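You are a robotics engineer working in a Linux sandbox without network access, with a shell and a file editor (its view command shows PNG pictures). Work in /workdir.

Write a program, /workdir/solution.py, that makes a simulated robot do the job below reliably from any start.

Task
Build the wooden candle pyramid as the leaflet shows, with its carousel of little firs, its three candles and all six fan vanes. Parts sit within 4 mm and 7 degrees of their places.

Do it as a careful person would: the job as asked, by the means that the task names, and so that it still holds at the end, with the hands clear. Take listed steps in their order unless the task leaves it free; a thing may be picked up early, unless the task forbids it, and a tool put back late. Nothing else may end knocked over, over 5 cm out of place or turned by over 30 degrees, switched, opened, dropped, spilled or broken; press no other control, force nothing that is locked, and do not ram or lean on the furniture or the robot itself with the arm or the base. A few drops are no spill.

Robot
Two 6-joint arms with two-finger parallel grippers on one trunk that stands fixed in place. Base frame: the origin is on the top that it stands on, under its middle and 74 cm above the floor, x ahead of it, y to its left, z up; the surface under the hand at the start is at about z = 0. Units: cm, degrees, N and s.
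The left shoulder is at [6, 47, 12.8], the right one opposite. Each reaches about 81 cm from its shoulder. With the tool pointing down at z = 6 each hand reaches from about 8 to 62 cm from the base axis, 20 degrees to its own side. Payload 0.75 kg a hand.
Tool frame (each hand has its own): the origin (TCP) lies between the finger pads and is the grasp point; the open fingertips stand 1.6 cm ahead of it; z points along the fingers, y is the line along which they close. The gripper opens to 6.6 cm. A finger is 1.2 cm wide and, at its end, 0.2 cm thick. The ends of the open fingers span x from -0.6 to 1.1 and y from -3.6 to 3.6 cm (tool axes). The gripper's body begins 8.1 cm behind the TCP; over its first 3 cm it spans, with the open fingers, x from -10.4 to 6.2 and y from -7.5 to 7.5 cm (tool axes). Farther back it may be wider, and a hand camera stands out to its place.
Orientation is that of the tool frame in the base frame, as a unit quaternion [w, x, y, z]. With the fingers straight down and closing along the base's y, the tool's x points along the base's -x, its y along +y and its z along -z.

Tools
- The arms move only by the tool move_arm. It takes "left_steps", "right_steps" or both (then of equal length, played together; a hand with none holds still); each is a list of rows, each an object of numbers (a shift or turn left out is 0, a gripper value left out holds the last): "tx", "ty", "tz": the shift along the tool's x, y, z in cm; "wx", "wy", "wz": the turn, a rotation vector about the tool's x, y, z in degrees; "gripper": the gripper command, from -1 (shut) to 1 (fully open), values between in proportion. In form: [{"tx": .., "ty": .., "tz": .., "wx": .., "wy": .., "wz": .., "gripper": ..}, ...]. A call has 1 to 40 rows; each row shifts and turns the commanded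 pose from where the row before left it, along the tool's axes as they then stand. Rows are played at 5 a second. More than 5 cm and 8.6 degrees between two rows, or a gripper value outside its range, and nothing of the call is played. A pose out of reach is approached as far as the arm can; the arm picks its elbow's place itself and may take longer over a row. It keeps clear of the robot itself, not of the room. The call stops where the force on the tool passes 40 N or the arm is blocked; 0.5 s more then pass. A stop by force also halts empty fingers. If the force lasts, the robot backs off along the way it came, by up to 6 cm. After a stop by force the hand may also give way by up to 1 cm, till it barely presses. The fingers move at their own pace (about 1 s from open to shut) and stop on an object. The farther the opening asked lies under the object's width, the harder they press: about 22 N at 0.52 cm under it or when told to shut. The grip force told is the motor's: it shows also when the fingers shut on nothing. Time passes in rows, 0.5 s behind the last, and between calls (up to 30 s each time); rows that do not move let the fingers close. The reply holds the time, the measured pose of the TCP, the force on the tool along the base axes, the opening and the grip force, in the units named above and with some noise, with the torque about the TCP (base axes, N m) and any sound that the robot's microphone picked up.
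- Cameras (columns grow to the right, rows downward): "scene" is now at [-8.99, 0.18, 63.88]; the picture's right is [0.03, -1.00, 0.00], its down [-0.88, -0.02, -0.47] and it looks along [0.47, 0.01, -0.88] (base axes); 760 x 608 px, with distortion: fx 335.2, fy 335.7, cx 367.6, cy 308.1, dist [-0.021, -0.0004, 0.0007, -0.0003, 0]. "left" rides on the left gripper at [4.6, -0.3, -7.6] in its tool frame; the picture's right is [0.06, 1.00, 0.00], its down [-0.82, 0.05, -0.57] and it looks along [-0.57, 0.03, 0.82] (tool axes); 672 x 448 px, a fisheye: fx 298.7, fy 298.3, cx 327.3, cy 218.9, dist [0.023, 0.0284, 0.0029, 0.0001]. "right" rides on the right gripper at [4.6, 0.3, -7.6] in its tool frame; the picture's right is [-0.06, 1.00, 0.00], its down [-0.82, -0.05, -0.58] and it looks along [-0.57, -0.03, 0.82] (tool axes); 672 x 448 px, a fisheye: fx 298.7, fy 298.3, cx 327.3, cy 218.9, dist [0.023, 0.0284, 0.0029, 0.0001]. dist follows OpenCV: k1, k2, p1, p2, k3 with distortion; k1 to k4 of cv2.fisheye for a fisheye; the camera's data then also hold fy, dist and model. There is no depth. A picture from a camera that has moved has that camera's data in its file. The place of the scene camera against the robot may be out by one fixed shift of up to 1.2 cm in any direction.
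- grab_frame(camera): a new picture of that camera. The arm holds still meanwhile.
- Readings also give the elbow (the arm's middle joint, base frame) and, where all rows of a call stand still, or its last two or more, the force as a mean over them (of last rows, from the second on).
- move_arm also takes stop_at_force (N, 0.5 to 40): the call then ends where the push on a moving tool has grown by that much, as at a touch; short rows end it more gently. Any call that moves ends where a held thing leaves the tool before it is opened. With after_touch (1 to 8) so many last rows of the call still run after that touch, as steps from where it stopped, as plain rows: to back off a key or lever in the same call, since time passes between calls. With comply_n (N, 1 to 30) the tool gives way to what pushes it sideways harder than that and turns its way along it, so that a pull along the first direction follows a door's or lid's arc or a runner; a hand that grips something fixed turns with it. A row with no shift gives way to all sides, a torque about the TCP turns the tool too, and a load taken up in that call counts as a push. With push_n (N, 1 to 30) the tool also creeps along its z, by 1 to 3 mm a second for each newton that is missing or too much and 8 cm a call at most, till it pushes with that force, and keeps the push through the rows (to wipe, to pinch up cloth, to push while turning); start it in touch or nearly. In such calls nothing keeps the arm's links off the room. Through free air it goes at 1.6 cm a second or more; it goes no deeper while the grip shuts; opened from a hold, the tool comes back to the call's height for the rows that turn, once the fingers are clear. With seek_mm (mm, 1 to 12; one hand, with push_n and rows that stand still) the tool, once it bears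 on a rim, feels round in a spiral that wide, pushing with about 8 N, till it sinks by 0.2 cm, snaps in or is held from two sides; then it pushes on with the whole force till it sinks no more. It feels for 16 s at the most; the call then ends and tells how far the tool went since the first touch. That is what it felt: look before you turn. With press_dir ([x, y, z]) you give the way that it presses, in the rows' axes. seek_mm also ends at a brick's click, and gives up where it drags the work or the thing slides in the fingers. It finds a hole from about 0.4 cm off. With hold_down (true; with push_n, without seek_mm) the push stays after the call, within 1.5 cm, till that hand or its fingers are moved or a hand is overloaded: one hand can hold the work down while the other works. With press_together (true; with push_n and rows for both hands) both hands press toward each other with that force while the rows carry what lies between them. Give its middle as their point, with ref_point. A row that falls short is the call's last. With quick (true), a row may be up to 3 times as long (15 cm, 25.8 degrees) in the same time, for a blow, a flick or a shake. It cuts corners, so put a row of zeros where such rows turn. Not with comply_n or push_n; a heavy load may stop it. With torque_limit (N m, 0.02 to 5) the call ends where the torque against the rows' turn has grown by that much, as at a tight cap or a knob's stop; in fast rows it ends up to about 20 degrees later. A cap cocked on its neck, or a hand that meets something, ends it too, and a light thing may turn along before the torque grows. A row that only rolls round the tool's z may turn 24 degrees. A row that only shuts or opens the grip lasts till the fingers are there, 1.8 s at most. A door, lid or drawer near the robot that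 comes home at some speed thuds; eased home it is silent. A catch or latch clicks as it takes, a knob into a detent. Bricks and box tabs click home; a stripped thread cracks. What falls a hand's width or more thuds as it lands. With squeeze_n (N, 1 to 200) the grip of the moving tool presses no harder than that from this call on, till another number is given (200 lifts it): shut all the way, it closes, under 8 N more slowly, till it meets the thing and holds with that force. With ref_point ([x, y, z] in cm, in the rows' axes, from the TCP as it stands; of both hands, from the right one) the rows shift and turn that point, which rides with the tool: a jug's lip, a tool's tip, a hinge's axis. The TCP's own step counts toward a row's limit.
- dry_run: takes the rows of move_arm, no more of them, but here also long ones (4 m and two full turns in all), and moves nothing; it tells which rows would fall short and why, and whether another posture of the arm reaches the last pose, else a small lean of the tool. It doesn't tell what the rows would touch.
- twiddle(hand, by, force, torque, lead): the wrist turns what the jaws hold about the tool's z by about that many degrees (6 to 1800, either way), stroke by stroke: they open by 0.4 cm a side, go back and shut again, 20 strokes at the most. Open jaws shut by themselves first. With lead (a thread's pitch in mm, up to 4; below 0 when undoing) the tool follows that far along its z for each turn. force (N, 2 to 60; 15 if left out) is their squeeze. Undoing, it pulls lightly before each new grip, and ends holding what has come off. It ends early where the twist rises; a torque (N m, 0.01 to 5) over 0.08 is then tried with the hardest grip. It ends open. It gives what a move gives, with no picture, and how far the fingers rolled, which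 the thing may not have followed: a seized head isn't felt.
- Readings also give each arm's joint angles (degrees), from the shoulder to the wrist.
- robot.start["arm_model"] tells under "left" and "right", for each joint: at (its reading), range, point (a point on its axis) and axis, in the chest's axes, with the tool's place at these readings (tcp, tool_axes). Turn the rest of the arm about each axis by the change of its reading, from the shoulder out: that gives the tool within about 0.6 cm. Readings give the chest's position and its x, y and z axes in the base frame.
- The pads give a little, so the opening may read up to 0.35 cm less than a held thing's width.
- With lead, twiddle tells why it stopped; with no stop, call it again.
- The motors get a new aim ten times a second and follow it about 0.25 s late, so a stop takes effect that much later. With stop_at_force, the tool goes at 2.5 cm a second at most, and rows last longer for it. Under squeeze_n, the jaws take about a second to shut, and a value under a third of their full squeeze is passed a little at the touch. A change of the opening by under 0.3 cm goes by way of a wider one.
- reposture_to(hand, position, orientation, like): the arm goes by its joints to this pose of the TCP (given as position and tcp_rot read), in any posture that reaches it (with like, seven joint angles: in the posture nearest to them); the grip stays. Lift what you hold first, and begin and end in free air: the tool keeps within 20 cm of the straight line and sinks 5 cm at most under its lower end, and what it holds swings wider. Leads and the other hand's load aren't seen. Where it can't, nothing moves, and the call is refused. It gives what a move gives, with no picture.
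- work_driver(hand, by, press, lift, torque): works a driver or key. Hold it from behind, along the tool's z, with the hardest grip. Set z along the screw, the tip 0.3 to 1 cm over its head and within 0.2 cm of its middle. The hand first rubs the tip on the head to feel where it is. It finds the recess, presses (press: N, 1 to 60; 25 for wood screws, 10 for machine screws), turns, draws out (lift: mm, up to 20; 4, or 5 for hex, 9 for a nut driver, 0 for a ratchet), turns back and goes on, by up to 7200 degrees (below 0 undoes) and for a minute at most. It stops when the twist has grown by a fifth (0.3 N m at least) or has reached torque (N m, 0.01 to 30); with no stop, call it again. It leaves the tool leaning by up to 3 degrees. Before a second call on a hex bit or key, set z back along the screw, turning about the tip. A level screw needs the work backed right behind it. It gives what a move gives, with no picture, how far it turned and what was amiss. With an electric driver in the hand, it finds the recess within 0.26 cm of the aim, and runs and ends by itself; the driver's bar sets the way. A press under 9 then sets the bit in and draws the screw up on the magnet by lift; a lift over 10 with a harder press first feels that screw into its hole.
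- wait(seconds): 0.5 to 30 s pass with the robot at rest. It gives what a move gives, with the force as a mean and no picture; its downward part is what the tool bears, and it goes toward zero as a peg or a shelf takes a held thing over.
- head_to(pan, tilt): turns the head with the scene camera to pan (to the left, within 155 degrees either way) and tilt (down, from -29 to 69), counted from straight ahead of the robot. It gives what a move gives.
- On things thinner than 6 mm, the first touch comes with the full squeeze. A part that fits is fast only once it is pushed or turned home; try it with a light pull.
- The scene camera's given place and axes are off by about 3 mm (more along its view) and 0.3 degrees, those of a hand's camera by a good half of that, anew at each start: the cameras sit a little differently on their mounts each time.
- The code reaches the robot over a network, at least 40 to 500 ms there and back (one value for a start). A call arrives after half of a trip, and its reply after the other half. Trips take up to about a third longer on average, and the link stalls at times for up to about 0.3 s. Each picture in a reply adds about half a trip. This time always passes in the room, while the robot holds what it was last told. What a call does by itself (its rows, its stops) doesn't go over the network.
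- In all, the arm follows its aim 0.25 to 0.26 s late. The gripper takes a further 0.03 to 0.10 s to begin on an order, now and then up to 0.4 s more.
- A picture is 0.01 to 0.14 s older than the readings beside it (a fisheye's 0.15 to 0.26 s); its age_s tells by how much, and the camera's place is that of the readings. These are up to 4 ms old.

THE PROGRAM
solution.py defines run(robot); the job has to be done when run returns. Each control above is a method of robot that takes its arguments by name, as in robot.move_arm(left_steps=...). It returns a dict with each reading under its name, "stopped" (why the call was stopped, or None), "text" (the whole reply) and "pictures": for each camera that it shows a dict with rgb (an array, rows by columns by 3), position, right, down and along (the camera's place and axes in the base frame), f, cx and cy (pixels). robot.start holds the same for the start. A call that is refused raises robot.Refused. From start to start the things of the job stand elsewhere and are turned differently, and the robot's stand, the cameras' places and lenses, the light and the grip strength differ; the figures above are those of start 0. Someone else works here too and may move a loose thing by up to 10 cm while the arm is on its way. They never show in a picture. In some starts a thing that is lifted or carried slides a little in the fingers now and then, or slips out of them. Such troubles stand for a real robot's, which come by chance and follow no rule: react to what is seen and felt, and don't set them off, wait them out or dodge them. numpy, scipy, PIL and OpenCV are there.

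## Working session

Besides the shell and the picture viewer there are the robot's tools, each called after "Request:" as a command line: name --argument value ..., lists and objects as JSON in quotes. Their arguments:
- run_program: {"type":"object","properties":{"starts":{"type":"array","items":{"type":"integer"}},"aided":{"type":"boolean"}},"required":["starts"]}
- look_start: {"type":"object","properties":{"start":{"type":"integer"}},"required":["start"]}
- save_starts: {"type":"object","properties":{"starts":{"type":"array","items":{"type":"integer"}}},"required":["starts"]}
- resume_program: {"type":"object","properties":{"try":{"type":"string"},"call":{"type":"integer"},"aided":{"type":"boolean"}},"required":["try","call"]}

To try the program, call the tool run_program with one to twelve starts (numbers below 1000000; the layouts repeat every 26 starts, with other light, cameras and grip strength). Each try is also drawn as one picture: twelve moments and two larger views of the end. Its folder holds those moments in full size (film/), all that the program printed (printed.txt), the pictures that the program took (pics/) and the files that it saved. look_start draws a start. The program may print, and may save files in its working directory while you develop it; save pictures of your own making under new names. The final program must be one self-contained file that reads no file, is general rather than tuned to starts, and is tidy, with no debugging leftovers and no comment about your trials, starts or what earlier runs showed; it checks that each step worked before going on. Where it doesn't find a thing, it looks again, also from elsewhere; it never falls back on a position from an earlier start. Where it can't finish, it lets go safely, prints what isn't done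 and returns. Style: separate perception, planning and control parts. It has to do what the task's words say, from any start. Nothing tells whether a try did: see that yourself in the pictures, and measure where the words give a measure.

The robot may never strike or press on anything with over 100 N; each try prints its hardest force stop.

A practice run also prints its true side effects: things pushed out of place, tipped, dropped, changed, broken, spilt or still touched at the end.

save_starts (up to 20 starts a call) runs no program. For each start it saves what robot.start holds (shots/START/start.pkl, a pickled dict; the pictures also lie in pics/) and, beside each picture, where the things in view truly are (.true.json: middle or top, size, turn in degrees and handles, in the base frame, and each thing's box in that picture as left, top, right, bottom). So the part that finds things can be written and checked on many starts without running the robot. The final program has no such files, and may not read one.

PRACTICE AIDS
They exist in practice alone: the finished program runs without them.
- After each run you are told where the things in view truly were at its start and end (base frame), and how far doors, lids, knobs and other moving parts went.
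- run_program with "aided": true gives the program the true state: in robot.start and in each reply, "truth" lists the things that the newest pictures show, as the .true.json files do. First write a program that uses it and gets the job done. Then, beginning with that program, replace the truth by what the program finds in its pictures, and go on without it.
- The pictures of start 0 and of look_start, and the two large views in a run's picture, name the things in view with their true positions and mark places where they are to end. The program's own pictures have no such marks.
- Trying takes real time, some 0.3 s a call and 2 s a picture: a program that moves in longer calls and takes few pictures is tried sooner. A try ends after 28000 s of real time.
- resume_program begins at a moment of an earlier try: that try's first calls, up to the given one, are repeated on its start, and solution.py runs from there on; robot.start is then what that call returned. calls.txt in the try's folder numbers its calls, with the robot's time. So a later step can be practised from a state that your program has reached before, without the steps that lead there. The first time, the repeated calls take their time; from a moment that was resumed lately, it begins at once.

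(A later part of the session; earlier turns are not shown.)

```bash
cd /workdir; cat src/50_plan.py
```

```text
# ======================================================================================
# Planning: free space, grasps, vantage points and routes
# ======================================================================================

STANDOFF = 4.0          # how far back along the fingers the hand waits before and after a grip
HOVER = 1.5             # how far a carried part clears its socket or the table
LIFT = 5.0              # how much further it rises before it is carried aside
OPEN = 6.6
GAZE = unit((-0.26, 0, 1))      # where a hand's camera sees past its fingers, in the tool's axes
PITCHES = (-90, -70, -50, -40, -30, -20, -10, 0, 10, 20, 30, 38, 45, 51, 56, 70, 90, 110)
ENTERED = 0.4           # how far a part has to be in for its socket to guide it
RELAY_COST = 9.0        # of laying a part down in between, against the costs of moves


def finger_tips(width):
    return FINGER_TIPS + np.sign(FINGER_TIPS[:, 1:2]) * (width / 2 - 1) * Y


@lru_cache(maxsize=None)
def hand_probes(width):
    """Points on the hand, beginning with the dense ones on the fingertips."""
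    coarse = hand_shape(width).surface(1.2)
    return np.vstack([finger_tips(width), coarse[coarse[:, 2] <= -1.5]])


def arm_points(arm, joints, width):
    """Points on the hand and then on the forearm at these true joint angles."""
    stages = arm.kin.stages(joints)
    elbow = np.linalg.multi_dot(stages[:3])
    hand = elbow @ np.linalg.multi_dot(stages[3:])
    return np.vstack([apply(hand, hand_probes(round(width, 1))), apply(elbow, FOREARM)])


def guard_gap(kin, joints, width):
    """How far the hand, as the robot reads it, is from being stopped short of its arm's foot."""
    points = apply(kin.forward(joints - kin.bias), hand_probes(round(width, 1)))
    beside = np.linalg.norm((points - kin.shoulder)[:, :2], axis=1) - 11.1
    return np.maximum(beside, points[:, 2] - 9.3).min()


FINGER_TIPS = np.array([point for point in hand_shape(2).surface(0.4) if point[2] > -1.5])
FOREARM = np.array([polar(3.2, a, z) for a in range(0, 360, 40) for z in range(-2, 31, 2)])


class Space:
    """The room that one arm has between the things, the table and the other arm."""

    def __init__(self, world, arms, arm, without=(), extra=()):
        self.arm = arm
        self.load = np.reshape([apply(part.link.pose, part.kind.cloud) for part in world.on(arm)], (-1, 3))
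        things = [thing for thing in world.things
                  if thing not in without and thing.host is not arm and thing.kind is not MAT]
        clouds = [thing.cloud for thing in things]
        self.bodies = [(thing.shape, inverse(thing.pose)) for thing in things]
        self.bounds = np.array([(cloud.min(0) - 1, cloud.max(0) + 1) for cloud in clouds])
        clouds += [arm_points(other, other.joints, other.width) for other in arms
                   if other is not arm and other not in without]
        self.tree = cKDTree(np.vstack(clouds + list(extra)), balanced_tree=False)

    def gaps(self, points, most):
        return np.minimum(self.tree.query(points, distance_upper_bound=most)[0],
                          np.minimum(points[:, 2] + 0.15, most))

    def clearance(self, joints, width, most=3.0):
        """The gaps round the fingertips and round the rest of the arm."""
        gaps = self.gaps(arm_points(self.arm, joints, width), most + 0.5)
        tips = len(FINGER_TIPS)
        return gaps[:tips].min() - 0.08, min(gaps[tips:].min() - 0.5, guard_gap(self.arm.kin, joints, width))

    def tip_gap(self, hand, width):
        """The exact gap round the fingertips; negative where they would press into something."""
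        tips = apply(hand, finger_tips(width))
        close = ((tips.max(0) > self.bounds[:, 0]) & (tips.min(0) < self.bounds[:, 1])).all(1)
        return min([tips[:, 2].min() + 0.07] + [shape.distances(apply(back, tips)).min()
                                                for shape, back in compress(self.bodies, close)])

    def crowding(self, stops, give):
        """A cost for passing stops (hand pose, opening), infinite if things must give way more."""
        cost = 0
        for hand, width in stops:
            tips = self.tip_gap(hand, width)
            if tips < -give or (body := self.clearance(self.arm.kin.solve(hand), width)[1]) < -0.1:
                return np.inf
            cost = max(cost, 1.5 * max(1 - tips / 0.6, 0) ** 2 + 2 * max(1 - body / 2.2, 0) ** 2
                       + 60 * max(0.15 - min(tips, body), 0))
        return cost

    def route(self, goal, width):
        """Postures to pass on the way to a goal; None if it is barred."""
        router = Router(self, self.arm.joints, goal, width, self.load)
        return len(self.load) and router.lofty() or router.roomiest()

    def escape(self):
        """If the arm touches something, the posture at the end of the roomiest short way out."""
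        start = self.arm.joints
        router = Router(self, start, start, self.arm.width, self.load)
        if router.room(start) > 0.1:
            return []
        return [max(router.exits(start)[1:12],
                    key=lambda end: sum(map(router.room, np.linspace(start, end, 10))))]


class Router:
    """Finds a way between two postures that keeps a margin, which is less near tight ends."""

    def __init__(self, space, start, goal, width, load):
        self.space, self.kin, self.width, self.load = space, space.arm.kin, width, load
        self.start, self.goal = start, goal
        self.ends = [(self.kin.forward(joints)[:3, 3], self.room(joints)) for joints in (start, goal)]

    def room(self, joints, most=3.0):
        load = apply(self.kin.forward(joints), self.load)
        return min(*self.space.clearance(joints, self.width, most),
                   self.space.gaps(load, most + 0.1).min(initial=9) - 0.1)

    def free(self, a, b, margin):
        for joints in between(self.kin, a, b, 1.5, 5):
            place = self.kin.forward(joints)[:3, 3]
            needs = [min(0.7 * gap, gap - 0.1) + 0.15 * max(np.linalg.norm(place - end) - 3, 0)
                     for end, gap in self.ends]
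            if self.room(joints, margin + 0.01) < min(margin, *needs):
                return False
        return True

    def inward(self, hand):
        return unit((self.kin.shoulder - hand[:3, 3]) * (1, 1, 0))

    def exits(self, joints):
        """An end of the way, and postures above and behind it."""
        end = self.kin.forward(joints)
        shifts = [rise * Z + way for rise in (0, 4, 9, 15, 22)
                  for way in (0 * Z, -6 * end[:3, 2], 8 * self.inward(end), 16 * self.inward(end))]
        return [joints] + [self.kin.limited(self.kin.solve(shifted(end, shift))) for shift in shifts[1:]]

    def raised(self, joints):
        """A posture above an end of the way, as straight and as high as reach and room allow."""
        end = self.kin.forward(joints)
        options = (self.kin.solve(shifted(end, rise * (Z + slant * self.inward(end))))
                   for rise in (LIFT, LIFT / 2, LIFT / 4) for slant in (0, 0.3, 0.6, 1))
        return next((above for above in options
                     if self.kin.slack(above) > 2 and self.free(joints, above, 1)), joints)

    def lofty(self):
        """A way for a load that first rises and last sinks, with room for it to swivel in between."""
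        first, last = self.raised(self.start), self.raised(self.goal)
        routers = [Router(self.space, first, last, self.width,
                          np.vstack([apply(pivot(PADS[:3, 3], angle * Y), self.load) for angle in swivels]))
                   for swivels in ((-25, 0, 25), (-12, 0, 12), (0,))]
        ways = (router.plain(2.5) for router in routers[:-1] if min(gap for _, gap in router.ends) > 0.5)
        way = next(filter(None, ways), None) or routers[-1].roomiest()
        return way and [first, *way, self.goal]

    def roomiest(self):
        return self.plain(2.5) or self.plain(1.2) or self.winding(1.0)

    def plain(self, margin):
        """The shortest way that leaves by one exit and arrives by another."""
        firsts, lasts = self.exits(self.start), self.exits(self.goal)
        leaves = lru_cache(None)(lambda i: self.free(self.start, firsts[i], margin))
        arrives = lru_cache(None)(lambda j: self.free(self.goal, lasts[j], margin))
        ways = {(i, j): [first] * (i > 0) + [last] * (j > 0) + [self.goal]
                for i, first in enumerate(firsts) for j, last in enumerate(lasts)}
        for i, j in sorted(ways, key=lambda pair: effort(self.start, *ways[pair])):
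            if leaves(i) and arrives(j) and self.free(lasts[j], firsts[i], margin):
                return ways[i, j]
        return None

    def winding(self, margin):
        """A way found by growing random branches from both ends until they meet."""
        rng, trees = np.random.default_rng(0), ([[self.start]], [[self.goal]])
        for side in (0, 1) * 250:
            branch = trees[side][rng.integers(len(trees[side]))]
            step = rng.normal((0, -5, 0, 0, 0, 0), (10, 8, 12, 18, 18, 35)) * rng.uniform(0.3, 1.5)
            joints = self.kin.limited(branch[-1] + step)
            if self.free(branch[-1], joints, margin):
                trees[side].append(branch + [joints])
                other = min(trees[1 - side], key=lambda way: effort(way[-1], joints))
                if self.free(joints, other[-1], margin):
                    return self.straightened((branch + [joints] + other[::-1])[::1 - 2 * side], margin)
        return None

    def straightened(self, way, margin):
        """The postures of a way after its first one, without those that can be skipped."""
        if len(way) < 3:
            return way[1:]
        reached = next((i for i in range(len(way) - 1, 1, -1) if self.free(way[0], way[i], margin)), 1)
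        return [way[reached]] + self.straightened(way[reached:], margin)


def effort(*postures):
    """About how many rows it takes to pass through these postures."""
    return (np.linalg.norm(np.diff(postures, axis=0) * (0.2, 0.2, 0.14, 0.1, 0.1, 0.11), axis=1) + 2).sum()


def duration(kin, a, b, shift=4.2, angle=7.5):
    """How many steps of at most this shift and turn lead from one posture to another."""
    hands = [kin.forward(joints) for joints in np.linspace(a, b, 4)]
    steps = np.array([step_between(*pair) for pair in zip(hands, hands[1:])])
    return max(3 * np.linalg.norm(steps[:, :3], axis=1).max() / shift,
               3 * np.linalg.norm(steps[:, 3:], axis=1).max() / angle, np.abs(b - a).max() / (1.5 * angle))


def between(kin, a, b, shift, angle):
    return np.linspace(a, b, int(np.ceil(duration(kin, a, b, shift, angle))) + 1)[1:]


def backed(hand, distance=STANDOFF):
    return hand @ pose(-distance * Z)


def parting_width(width):
    """The opening with which the fingers leave a part of this width."""
    return min(width + 0.8, OPEN)


def approach_width(width):
    return min(width + 1.1, OPEN)


def viewing_width(width):
    return min(width + 3.0, OPEN)


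class Holds:
    """Ways to hold a kind of part. Each is a row of hand poses that its symmetry makes alike."""

    def __init__(self, kind, grasps, widths, costs):
        self.grasps = kind.twins @ np.array(grasps)[:, None]
        self.widths, self.costs = widths, np.array(costs)


@lru_cache(maxsize=None)
def holds_of(kind):
    rows = []
    for grip in kind.grips:
        for pitch, spin in product(PITCHES, grip.spins):
            grasp = grip.frame @ turn(spin * Z) @ turn((180 - pitch) * Y) @ pose(-grip.pad)
            body = apply(inverse(grasp), np.vstack([kind.cloud, *kind.shape.corners]))
            gaps = hand_shape(grip.width).distances(body)
            to_bulges = gaps[np.abs(body[:, 1]) > grip.width / 2 + 0.25].min(initial=0.5)
            if to_bulges > 0.18 and gaps[body[:, 2] < -1.5].min(initial=1) > 0.25:
                rows.append((grasp, grip.width, grip.cost + 0.5 * ((pitch - grip.pitch) / 50) ** 2
                             + 12 * (0.5 - to_bulges) ** 2))
    return Holds(kind, *zip(*rows))


def present_hold(part, leeway=0.0):
    """The hold in which a part is now; within some leeway, it may be let go short of its seat."""
    lifts = np.arange(0, leeway + 0.01, 0.2)
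    return Holds(part.kind, [pose(lift * Z) @ inverse(part.link.pose) for lift in lifts],
                 [part.host.width + PAD_GIVE] * len(lifts), 5 * lifts)


class End:
    """One end of a move: a part's pose there, and what each hold of it costs one arm.

    The costs begin with the arm's strain; the crowding is added only where it is asked for.
    """

    def __init__(self, space, holds, where, host=None, socket=None, cost=0.0, picking=False):
        self.space, self.holds, self.where, self.picking = space, holds, where, picking
        self.host, self.socket = host, socket
        self.rise = (socket.travel if socket else 0) + HOVER
        self.hands = hands = where @ holds.grasps
        self.costs = np.full(hands.shape[:2], np.inf)
        down = hands[..., 2, 2] < 0.1
        self.costs[down] = cost + hands[down][:, 2, 1] ** 2 + np.maximum.reduce([
            space.arm.kin.strain(stop[down])
            for stop in (hands, backed(hands), pose(self.rise * Z) @ hands)])
        self.checked = np.zeros(self.costs.shape, bool)

    def hand(self, hold):
        return self.hands[hold, self.costs[hold].argmin()]

    def final(self, hold):
        """Whether the cheapest hand pose of a hold has its crowding in; else it gets it now."""
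        index = hold, self.costs[hold].argmin()
        if self.checked[index] or np.isinf(self.costs[index]):
            return True
        hand, width = self.hands[index], self.holds.widths[hold]
        passing = approach_width(width) if self.picking else parting_width(width)
        stops = [(hand, passing), (backed(hand, 1.5), passing),
                 (backed(hand), viewing_width(width) if self.picking else passing)]
        stops += [(shifted(hand, z * Z), width) for z in np.arange(self.rise, 0.5, -3)]
        self.costs[index] += self.space.crowding(stops, 0.4 if self.picking and not self.socket else 0.1)
        self.checked[index] = True
        return False


class Move:
    """Taking a part with one hand at a start, unless it is held, and setting it down at a goal."""

    def __init__(self, part, ends, hold, cost):
        self.part, self.ends, self.cost = part, ends, cost
        self.start, self.goal = ends[0], ends[-1]
        self.arm, self.width = self.goal.space.arm, self.goal.holds.widths[hold]
        self.hands = [end.hand(hold) for end in ends]


def least_costs(stages):
    """For each hold, a lower bound of the cost of passing one end out of each stage."""
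    return stages[0][0].holds.costs + sum(
        np.min([end.costs.min(1) for end in ends], axis=0) for ends in stages)


def cheapest(part, *stages):
    """The cheapest move through one end out of each stage; None if there is none."""
    while True:
        costs = least_costs(stages)
        hold = costs.argmin()
        if np.isinf(costs[hold]):
            return None
        chosen = [min(ends, key=lambda end: end.costs[hold].min()) for ends in stages]
        if all(end.final(hold) for end in chosen):
            return Move(part, chosen, hold, costs[hold])


def best(moves):
    return min(filter(None, moves), key=lambda move: move.cost, default=None)


def takings(part):
    """The (pose, cost) in which a part may be taken: shutting fingers cant or roll a lying one."""
    where = part.pose
    if part.socket or where[2, 2] > 0.95:
        return [(where, 0)]
    if part.kind.symmetry != ROUND:
        return [(where @ pivot(2 * Z, cant * X), (cant / 20) ** 2) for cant in (0, 14, 28, -14, -28)]
    where = shifted(where, max(-part.cloud[:, 2].min(), 0) * Z) @ turn(heading(where[2]) * Z)
    flips = (0, 180) if part.kind in (SPINDLE, PILLAR) else (0,)
    return [(where @ pivot(part.shape.middle, flip * X) @ pose(way * Y), 5 * abs(way))
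            for flip, way in product(flips, (0, 0.4, -0.4))]


def laid_down(kind):
    """How a part rests when it is laid down, and the (pose, cost) from which it gets there."""
    if kind is VANE:
        return kind.rests[0], [
            (pose(height * Z, rot(pitch * Y) @ rot(roll * X)), cost) for roll, pitch, height, cost in (
                (-31, 9.3, 0.3, 0), (-5, 6.5, 0.2, 0), (-55, 2, 0.4, 0.5), (-118, -9.5, 3.5, 4))]
    rest = kind.rests[-1 if kind is FIR else 0]
    return rest, [(shifted(rest, 0.1 * Z), 0)] + [(pose(0.1 * Z), 3)] * (kind in (FIR, CANDLE))


def just_over_table(part, where):
    """A held part's pose, moved up or down until it or a fingertip barely clears the table."""
    tips = apply(inverse(part.link.pose), finger_tips(parting_width(part.host.width)))
    return shifted(where, (0.1 - apply(where, np.vstack([part.kind.cloud, tips]))[:, 2].min()) * Z)


def hidden_share(arm, hand, spots, screens):
    """The share of some points that screens or the fingers hide from a hand's camera."""
    eye = apply(hand, arm.mount.pose[:3, 3])
    return np.any([shape.hides(apply(back, eye), apply(back, spots))
                   for shape, back in screens + [(hand_shape(OPEN), inverse(hand))]], axis=0).mean()


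def roomy(space, options):
    """Of options (cost, hand pose), the hand poses with ample room round them, cheapest first."""
    return (hand for _, hand in sorted(options, key=lambda option: option[0])
            if min(space.clearance(space.arm.kin.solve(hand), OPEN, 4)) > 3)


class Planner:
    """Chooses who takes which part in what way to where, and from where it is watched."""

    def __init__(self, arms, world):
        self.arms, self.world = arms, world
        self.failed = []        # hand poses that have not worked out

    def space(self, arm, without=(), extra=()):
        return Space(self.world, self.arms, arm, without, extra)

    def space_beside(self, helper, move):
        """The room that the idle arm has while the other one is at the ends of a move."""
        return self.space(helper, [move.arm], [
            arm_points(move.arm, move.arm.kin.solve(stop), OPEN)
            for end, hand in zip(move.ends, move.hands)
            for stop in (hand, backed(hand), shifted(hand, (end.rise + 2) * Z))])

    def wary(self, ends):
        """The ends, with a cost added for hand poses like those that have failed."""
        for end, failed in product(ends, self.failed):
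            apart = np.linalg.norm(end.hands[..., :3, :] - failed[:3], axis=-2)
            end.costs += 2 * (apart[..., 3] < STANDOFF + 2) * np.maximum(1 - 2 * apart[..., :3].max(-1), 0)
        return ends

    def starts(self, arm, part):
        """The ends at which an arm may take a part."""
        space, holds = self.space(arm, [part, *self.arms]), holds_of(part.kind)
        ends = [End(space, holds, where, part.host, part.socket, cost, picking=True)
                for where, cost in takings(part)]
        for end in ends:
            swings = np.abs(arm.kin.solve(backed(end.hands)) - arm.joints).max(-1)
            end.costs += 0.3 * np.minimum(swings / 15, 1) + swings / 500
        return self.wary(ends)

    def goals(self, arm, kind, holds):
        """For each vacant socket, the ends at which an arm may set a kind of part into it."""
        space, ends = self.space(arm, self.arms), []
        for host, socket in self.world.vacancies(kind):
            home = host.pose @ socket.pose
            if socket.turns:
                home = nearest_twin(home, turn(socket.kind.symmetry / 2 * Z), ROUND)
            ends.append(self.wary([End(space, holds, home @ turn(spin * Z), host, socket, abs(spin) / 20)
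                                   for spin in (range(-60, 60, 10) if socket.turns else (0,))]))
        return ends

    def first_move(self, kind):
        """The best move for any spare part of a kind; one that lies on the base goes first."""
        base = self.world.of(BASE)[0]
        strays = [part for part in self.world.loose(kind) if part.middle[2] > 2 and overlap(part, base, 0.8)]
        moves = (self.next_move(kind, parts) for parts in (strays, self.world.spare(kind)) if parts)
        return next(filter(None, moves), None)

    def next_move(self, kind, parts):
        """The best move for one of these parts, leaving the others the sockets that they need."""
        spare = self.world.spare(kind)
        goals = {arm: self.goals(arm, kind, holds_of(kind)) for arm in self.arms}
        starts = {(arm, part): self.starts(arm, part) for arm in self.arms for part in spare}
        table = [[best(cheapest(part, starts[arm, part], goals[arm][i]) for arm in self.arms)
                  for i in range(len(self.world.vacancies(kind)))] for part in spare]
        pairs = linear_sum_assignment([[min(move.cost, RELAY_COST) if move else RELAY_COST + 1
                                        for move in row] for row in table])
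        direct = best(table[i][j] for i, j in zip(*pairs) if spare[i] in parts)
        if direct and direct.cost < RELAY_COST:
            return direct
        takes = filter(None, (best(cheapest(part, starts[arm, part]) for arm in self.arms) for part in parts))
        relays = (self.relay(take.part, starts, goals) for take in sorted(takes, key=lambda take: take.cost))
        return best([direct, *islice(filter(None, relays), 1)])

    def free_spots(self, part, count=120):
        """Places and headings on the table, spread evenly, where a part has room to lie."""
        rest = laid_down(part.kind)[0]
        others = np.vstack([thing.cloud for thing in self.world.things
                            if not is_held(thing) and thing.kind is not MAT])
        tree = cKDTree(others[:, :2])
        outline = apply(rest, part.kind.cloud[::len(part.kind.cloud) // 25] - part.shape.middle)
        outline -= rest[:3, 3]
        spots = [pose((x, y, 0), rot((yaw + 7 * x + 3 * y) * Z))
                 for x, y, yaw in product(range(8, 52, 3), range(-30, 52, 3), range(0, 360, 45))]
        spots = [spot for spot in spots if tree.query(apply(spot, outline)[:, :2])[0].min() > 2.8]
        for mat in self.world.of(MAT) if part.kind.paint == WHITE else ():      # where it shows best
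            spots = [spot for spot in spots
                     if (np.abs(step_between(mat.pose, spot)[:2]) < MAT_HALF - 4).all()] or spots
        spots = [spot @ pose(-apply(rest, part.shape.middle) * (1, 1, 0)) for spot in spots]
        order = np.random.default_rng(0).permutation(len(spots))
        middle = [i for i in order if abs(spots[i][1, 3]) < 16][:count // 2]
        return [spots[i] for i in dict.fromkeys([*middle, *order])][:count]

    def relay(self, part, starts, goals):
        """A move that lays a part down where and how it can be taken on to its socket."""
        kind = part.kind
        rest, releases = laid_down(kind)
        spaces = {arm: self.space(arm, [part, *self.arms]) for arm in self.arms}
        if part.host in self.arms:
            firsts = [(part.host, present_hold(part), [])]
            releases = [(just_over_table(part, where), cost) for where, cost in releases]
        else:
            firsts = [(arm, holds_of(kind), [starts[arm, part]]) for arm in self.arms
                      if cheapest(part, starts[arm, part])]
        options = []
        for spot in self.free_spots(part) if firsts else ():
            there = [stages + [[End(spaces[arm], holds, spot @ where, cost=cost)
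                                for where, cost in releases]] for arm, holds, stages in firsts]
            onward = [[[End(spaces[arm], holds_of(kind), spot @ rest, picking=True)],
                       sum(goals[arm], [])] for arm in self.arms]
            options.append((there, onward))

        def bound(legs):
            return sum(min(least_costs(stages).min() for stages in leg) for leg in legs)

        found = []
        while options and len(found) < 4:
            options.sort(key=bound)
            legs = options.pop(0)
            if np.isinf(bound(legs)):
                break
            moves = [best(cheapest(part, *stages) for stages in leg) for leg in legs]
            if all(moves):
                moves[0].cost += 2 * moves[1].cost + RELAY_COST / 2
                found.append(moves[0])
        return best(found)

    def delivery(self, part, shelve):
        """The move that sets a held part down: in a socket, unless told to shelve it on the table."""
        leeway = min([0.6] + [socket.travel - ENTERED for _, socket in self.world.vacancies(part.kind)])
        sockets = sum(self.goals(part.host, part.kind, present_hold(part, leeway)), [])
        for end in sockets:
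            end.costs += 3 * (end.socket is not part.meant_for)
        if sockets and not shelve and (move := cheapest(part, sockets)):
            return move
        goals = {arm: self.goals(arm, part.kind, holds_of(part.kind)) for arm in self.arms}
        return sockets and self.relay(part, {}, goals) or self.unloading(part)

    def unloading(self, part):
        """A move that sets a held part on the table, turned as nearly as may be as it will rest."""
        space, holds = self.space(part.host, self.arms), present_hold(part)
        rest, ends = laid_down(part.kind)[0], []
        slope = rotvec(swing(part.pose[2, :3], rest[2, :3]))
        for spot, share in product(self.free_spots(part, 40), (0, 0.3, 0.6, 1)):
            where = just_over_table(part, spot @ rest @ turn(share * slope))
            ends.append(End(space, holds, where, cost=10 * share))
        return ends and cheapest(part, ends)

    def vantages(self, arm, target, distances, pitches, rolls=(0,)):
        """The reachable hand poses from which an arm's camera has a point in clear view."""
        outward = heading(target - arm.kin.shoulder)
        hands = np.array([
            pose(target, rot((outward + yaw) * Z) @ rot((180 - pitch) * Y) @ rot(roll * X))
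            @ pose(-arm.mount.pose[:3, 3] - distance * GAZE)
            for yaw, pitch, roll, distance in product(range(-75, 76, 15), pitches, rolls, distances)])
        costs = arm.kin.strain(hands)
        return [(cost, hand) for cost, hand in zip(costs, hands) if cost < 0.8]

    def calibration_poses(self, arm, count):
        """Postures, as unlike as may be, in which the hand's camera sees the base."""
        space, target = self.space(arm), self.world.of(BASE)[0].middle
        options = [arm.kin.solve(hand) for aside in (-10 * Y, 10 * Y) for _, hand
                   in self.vantages(arm, target + aside, (28, 36), (0, 20, 40), (-12, 12))]
        options = [joints for joints in options
                   if joints[2] > 30 and abs(joints[3]) < 65 and min(space.clearance(joints, OPEN, 6)) > 5]
        chosen = sorted(options, key=lambda joints: np.abs(joints[[3, 5]]).sum())[:1]
        while len(chosen) < min(count, len(options)):
            chosen.append(max(options, key=lambda joints: min(
                np.linalg.norm((joints - other) * (2, 2, 2, 1, 1, 0.5)) for other in chosen)))
        return sorted(chosen, key=lambda joints: joints[5])

    def screens(self, subject):
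        """What may hide a subject, as (shape, the room's pose in its axes)."""
        return [(thing.shape, inverse(thing.pose)) for thing in self.world.things
                if thing is not subject and thing.kind is not MAT]

    def lookouts(self, arm, spots, distances, subject=None):
        """Hand poses in free air from which an arm's camera sees these points, best first."""
        screens = self.screens(subject)
        return roomy(self.space(arm), [
            (cost + 4 * hidden_share(arm, hand, spots, screens), hand)
            for cost, hand in self.vantages(arm, spots.mean(0), distances, (0, 20, 40, 58))])

    def watch_poses(self, helper, move):
        """Where the idle hand is out of a move's way and sees its end from another side, best first."""
        worker, part, goal = move.arm, move.part, move.goal
        hovering, working = shifted(goal.where, goal.rise * Z), shifted(move.hands[-1], goal.rise * Z)
        gate, cloud = hovering[:3, 3] - HOVER * Z, part.kind.cloud
        spots = np.vstack([apply(hovering, cloud[np.argsort(np.linalg.norm(cloud, axis=1))[:240:12]]),
                           [gate + polar(1, a, 0.1) for a in range(0, 360, 20)]])
        screens = self.screens(part) + [(hand_shape(round(move.width, 1)), inverse(working))]
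        busy_ray = unit(gate - apply(working, worker.mount.pose[:3, 3]))
        options = []
        for cost, hand in self.vantages(helper, gate, (18, 23, 29, 36), (25, 42, 58)) + [
                (-0.5, helper.pose)]:
            ray = gate - apply(hand, helper.mount.pose[:3, 3])
            if angle_between(hand[:3, :3] @ GAZE, ray) < 14:
                options.append((0.5 * cost + 2 * hidden_share(helper, hand, spots, screens)
                                - 1.2 * (unit(ray[:2]) @ working[:2, 1]) ** 2
                                + (unit(ray) @ busy_ray) ** 2 + np.linalg.norm(ray) / 25, hand))
        return roomy(self.space_beside(helper, move), options)
```

```bash
cd /workdir; cat dev/build.sh dev/x_cap.py dev/ed.py; cat src/00_head.py; cat src/60_arm.py; tail -20 runs/020_start291/printed.txt 2>/dev/null || ls
```

```text
#!/bin/bash
# usage: build.sh final | dev [checkpoint] [extra.py]
cd /workdir
python3 - "$@" <<'P'
import sys,glob
a=sys.argv[1:]+['']*3
s='\n\n\n'.join(open(f).read().strip('\n') for f in sorted(glob.glob('src/*.py')))+'\n'
if a[0]!='final':
    s+='\nRESUME = %r\n'%(a[1] and '/workdir/'+a[1])+(open(a[2]).read() if a[2] else '')+open('dev/tail.py').read()
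compile(s,'s','exec'); open('solution.py','w').write(s); print(len(s.split('\n')),'lines')
P
_adv = Builder.advance
def _advance(s, k):
    if _S['t'] > 1700: raise RuntimeError('time cap')
    _adv(s, k)
Builder.advance = _advance
PATIENCE = 5
def sub(f,a,b,n=1):
    f='/workdir/src/'+f.replace('.py','')+'.py' if '/' not in f else f
    s=open(f).read(); assert s.count(a)>=1,(f,a); assert n==0 or s.count(a)==1,('many',f,a); open(f,'w').write(s.replace(a,b))
def cut(f,a,b,new):
    f='/workdir/src/'+f.replace('.py','')+'.py' if '/' not in f else f
    s=open(f).read(); i=s.index(a); j=s.index(b,i) if b else len(s); open(f,'w').write(s[:i]+new+s[j:])
"""Builds the wooden candle pyramid with two arms, in the order of its leaflet."""

from functools import lru_cache
from itertools import combinations, compress, islice, product

import cv2
import numpy as np
from scipy.linalg import block_diag
from scipy.ndimage import gaussian_filter1d, maximum_filter1d
from scipy.optimize import linear_sum_assignment
from scipy.spatial import ConvexHull, cKDTree
from scipy.spatial.transform import Rotation
# ======================================================================================
# Control 1: one arm
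# ======================================================================================

JOINT_NUDGE = np.array([0.4, 0.4, 0.4, 1.0, 1.0, 1.0])      # the least turn that a joint repeats well
PAD_GIVE = 0.12         # by how much the opening reads less than a held part's width
EMPTY = 0.15            # the opening under which the fingers hold nothing


class Setback(Exception):
    """A step did not work out and has to be planned anew."""


class Arm:
    """One arm: what it reads, what it was last told, and its ways of moving."""

    halo = 0.12

    def __init__(self, robot, side, readings):
        self.robot, self.side, self.readings = robot, side, readings
        start = robot.start
        self.kin = Kinematics(start['arm_model'][side], start['chest position'])
        self.trim = Link(np.eye(4), TRIM_SPREAD)
        self.aim = self.read
        self.mount = Link(inverse(self.read) @ camera_pose(start['pictures'][side]),
                          (0.25, 0.25, 0.25, 0.35, 0.35, 0.35))

    @property
    def read(self):
        axes = Rotation.from_quat(np.roll(self.readings[self.side + '_tcp_rot'], -1)).as_matrix()
        return pose(self.readings[self.side + '_position'], axes)

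    @property
    def width(self):
        return self.readings[self.side + '_gripper_width']

    @property
    def joints(self):
        return self.kin.solve(self.pose)

    @property
    def chain(self):
        return self.kin.chain(self.kin.solve(self.read)) + [self.trim]

    @property
    def pose(self):
        return chain_pose(self.chain)

    @property
    def shape(self):
        return hand_shape(round(self.width, 2))

    def readings_for(self, joints):
        """What the joints would read with the hand truly in this posture."""
        hand = inverse(self.kin.foot.pose) @ self.kin.forward(joints) @ inverse(self.trim.pose)
        return self.kin.solve(hand) - self.kin.bias

    def lag(self, joints):
        """By how much friction holds each joint back; the shoulder's grows with the reach."""
        reach = np.linalg.norm((self.kin.forward(joints)[:3, 3] - self.kin.shoulder)[:2])
        return np.array([0.25, 0.08 + 0.012 * reach, 0.45, 0.25, 0.22, 0.35])

    def send(self, aims, width=None):
        """Play one row for each aim, or more where a step is too long."""
        rows, starts = [], []
        for aim in aims:
            step = step_between(self.aim, aim)
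            pieces = int(max(np.linalg.norm(step[:3]) / 4.95, np.linalg.norm(step[3:]) / 8.5)) + 1
            for left in range(pieces, 0, -1):
                step = step_between(self.aim, aim) / left
                starts.append(self.aim)
                self.aim = nudged(self.aim, step)
                rows.append(dict(zip(('tx', 'ty', 'tz', 'wx', 'wy', 'wz'), step.round(5).tolist())))
        if width is not None:
            rows[len(rows) // 3]['gripper'] = float(np.clip(2 * width / OPEN - 1, -1, 1))
        for first in range(0, len(rows), 40):
            try:
                reply = self.robot.move_arm(**{self.side + '_steps': rows[first:first + 40]})
            except self.robot.Refused as refusal:
                self.aim = starts[first]
                raise Setback(refusal) from refusal
            self.readings.update(reply)
            if reply['stopped']:
                self.aim = self.read
                raise Setback(reply['stopped'])

    def follow(self, path, width=None, free=True):
        """Lead the joints along a path of true angles, each aimed ahead by what friction takes.

        In free air, the error that remains is made up for in the moves that follow.
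        """
        here = self.kin.solve(self.read)
        lead = np.clip((self.kin.solve(self.aim) - here) / self.lag(here), -1, 1)
        aims = []
        for joints in map(self.readings_for, path):
            lead = np.clip(lead + 5 * (joints - here) / JOINT_NUDGE, -1, 1)
            aims.append(self.kin.forward(joints + lead * self.lag(joints)))
            here = joints
        self.send(aims, width)
        if free:
            miss = here - self.kin.solve(self.read)
            self.aim = self.kin.forward(self.kin.solve(self.aim) - miss + np.clip(0.3 * miss, -0.2, 0.2))

    def line(self, goal, pace=1.0, start=None):
        """The path of a straight move, at so many cm a row."""
        start = self.pose if start is None else start
        step = step_between(start, goal)
        count = int(max(np.linalg.norm(step[:3]), np.linalg.norm(step[3:]) / 5) / pace) + 1
        return [self.kin.solve(nudged(start, step * i / count)) for i in range(1, count + 1)]

    def travel(self, waypoints, width=None):
        """Swing by the joints through waypoints, easing in and out at each."""
        path, here = [], self.joints
        for joints in waypoints:
            cruise = max(int(np.ceil(duration(self.kin, here, joints) - 1.3)), 0)
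            shares = np.cumsum([0.5] + [1] * cruise + [0.6, 0.2])
            path += [here + (joints - here) * share for share in shares / shares[-1]]
            here = joints
        self.trim = Link(np.eye(4), TRIM_SPREAD)
        self.follow(path + [here] * 3, width)
        if not near(self.pose, self.kin.forward(here), 2.5, 6):
            raise Setback(f'the {self.side} arm did not get there')

    def reach(self, goal, width=None, within=0.15):
        """Move straight to a pose nearby, and once more if friction left the hand off it."""
        for _ in range(2):
            self.follow(self.line(goal) + [self.kin.solve(goal)], width)
            if np.linalg.norm(goal[:3, 3] - self.pose[:3, 3]) < within:
                break

    def settle(self, goal, point, within, rounds=3):
        """Bring a point of the hand exactly over where it is at a goal pose, ready to go down.

        Joints that stick come to rest alike after like moves, so the same short approach is
        repeated with the last error taken off.
        """
        target = self.kin.solve(goal)
        ahead = self.kin.solve(shifted(goal, -Z)) - target
        run_up = np.where(ahead < 0, -1, 1) * np.maximum(JOINT_NUDGE, 0.4 * np.abs(ahead))
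        for _ in range(rounds):
            self.follow(self.line(self.kin.forward(target - run_up))
                        + [target - share * run_up for share in (1, 0.5, 0)])
            miss = apply(goal, point) - apply(self.pose, point)
            if np.hypot(*miss[:2]) < within and abs(miss[2]) < 0.25:
                break
        return miss

    def stir(self, centre):
        """Circle round a pose in a widening spiral, and come back to it."""
        self.follow([self.kin.solve(shifted(centre, polar(radius, 60 * i)))
                     for i, radius in enumerate([*np.linspace(0.15, 0.45, 12), 0, 0])], free=False)

    def shut(self):
        self.send([self.aim], 0)

    def let_go(self, width):
        """Stop pressing on anything, and then open to this width."""
        self.send([self.read] * 3, width)
disc z24>[0] disc z11>[0] disc z10>[0] disc z10>[0] yoke z13>[0] yoke z14>[0] yoke z12>[0] yoke z14>[0] hub z23>[0] hub z23>[0] ^^
  File "solution.py", line 1158, in judge
    colours = self.slide(thing.kind, thing.pose, maps, 0)[0]
              ~~~~~~~~~~^^^^^^^^^^^^^^^^^^^^^^^^^^^^^^^^^
  File "solution.py", line 1084, in slide
    corners = np.vstack([polygon for _, _, polygon in own])
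    return _nx.concatenate(arrs, 0, dtype=dtype, casting=casting)
           ~~~~~~~~~~~~~~~^^^^^^^^^^^^^^^^^^^^^^^^^^^^^^^^^^^^^^^
ValueError: need at least one array to concatenate

calls 251 t 580.7
```

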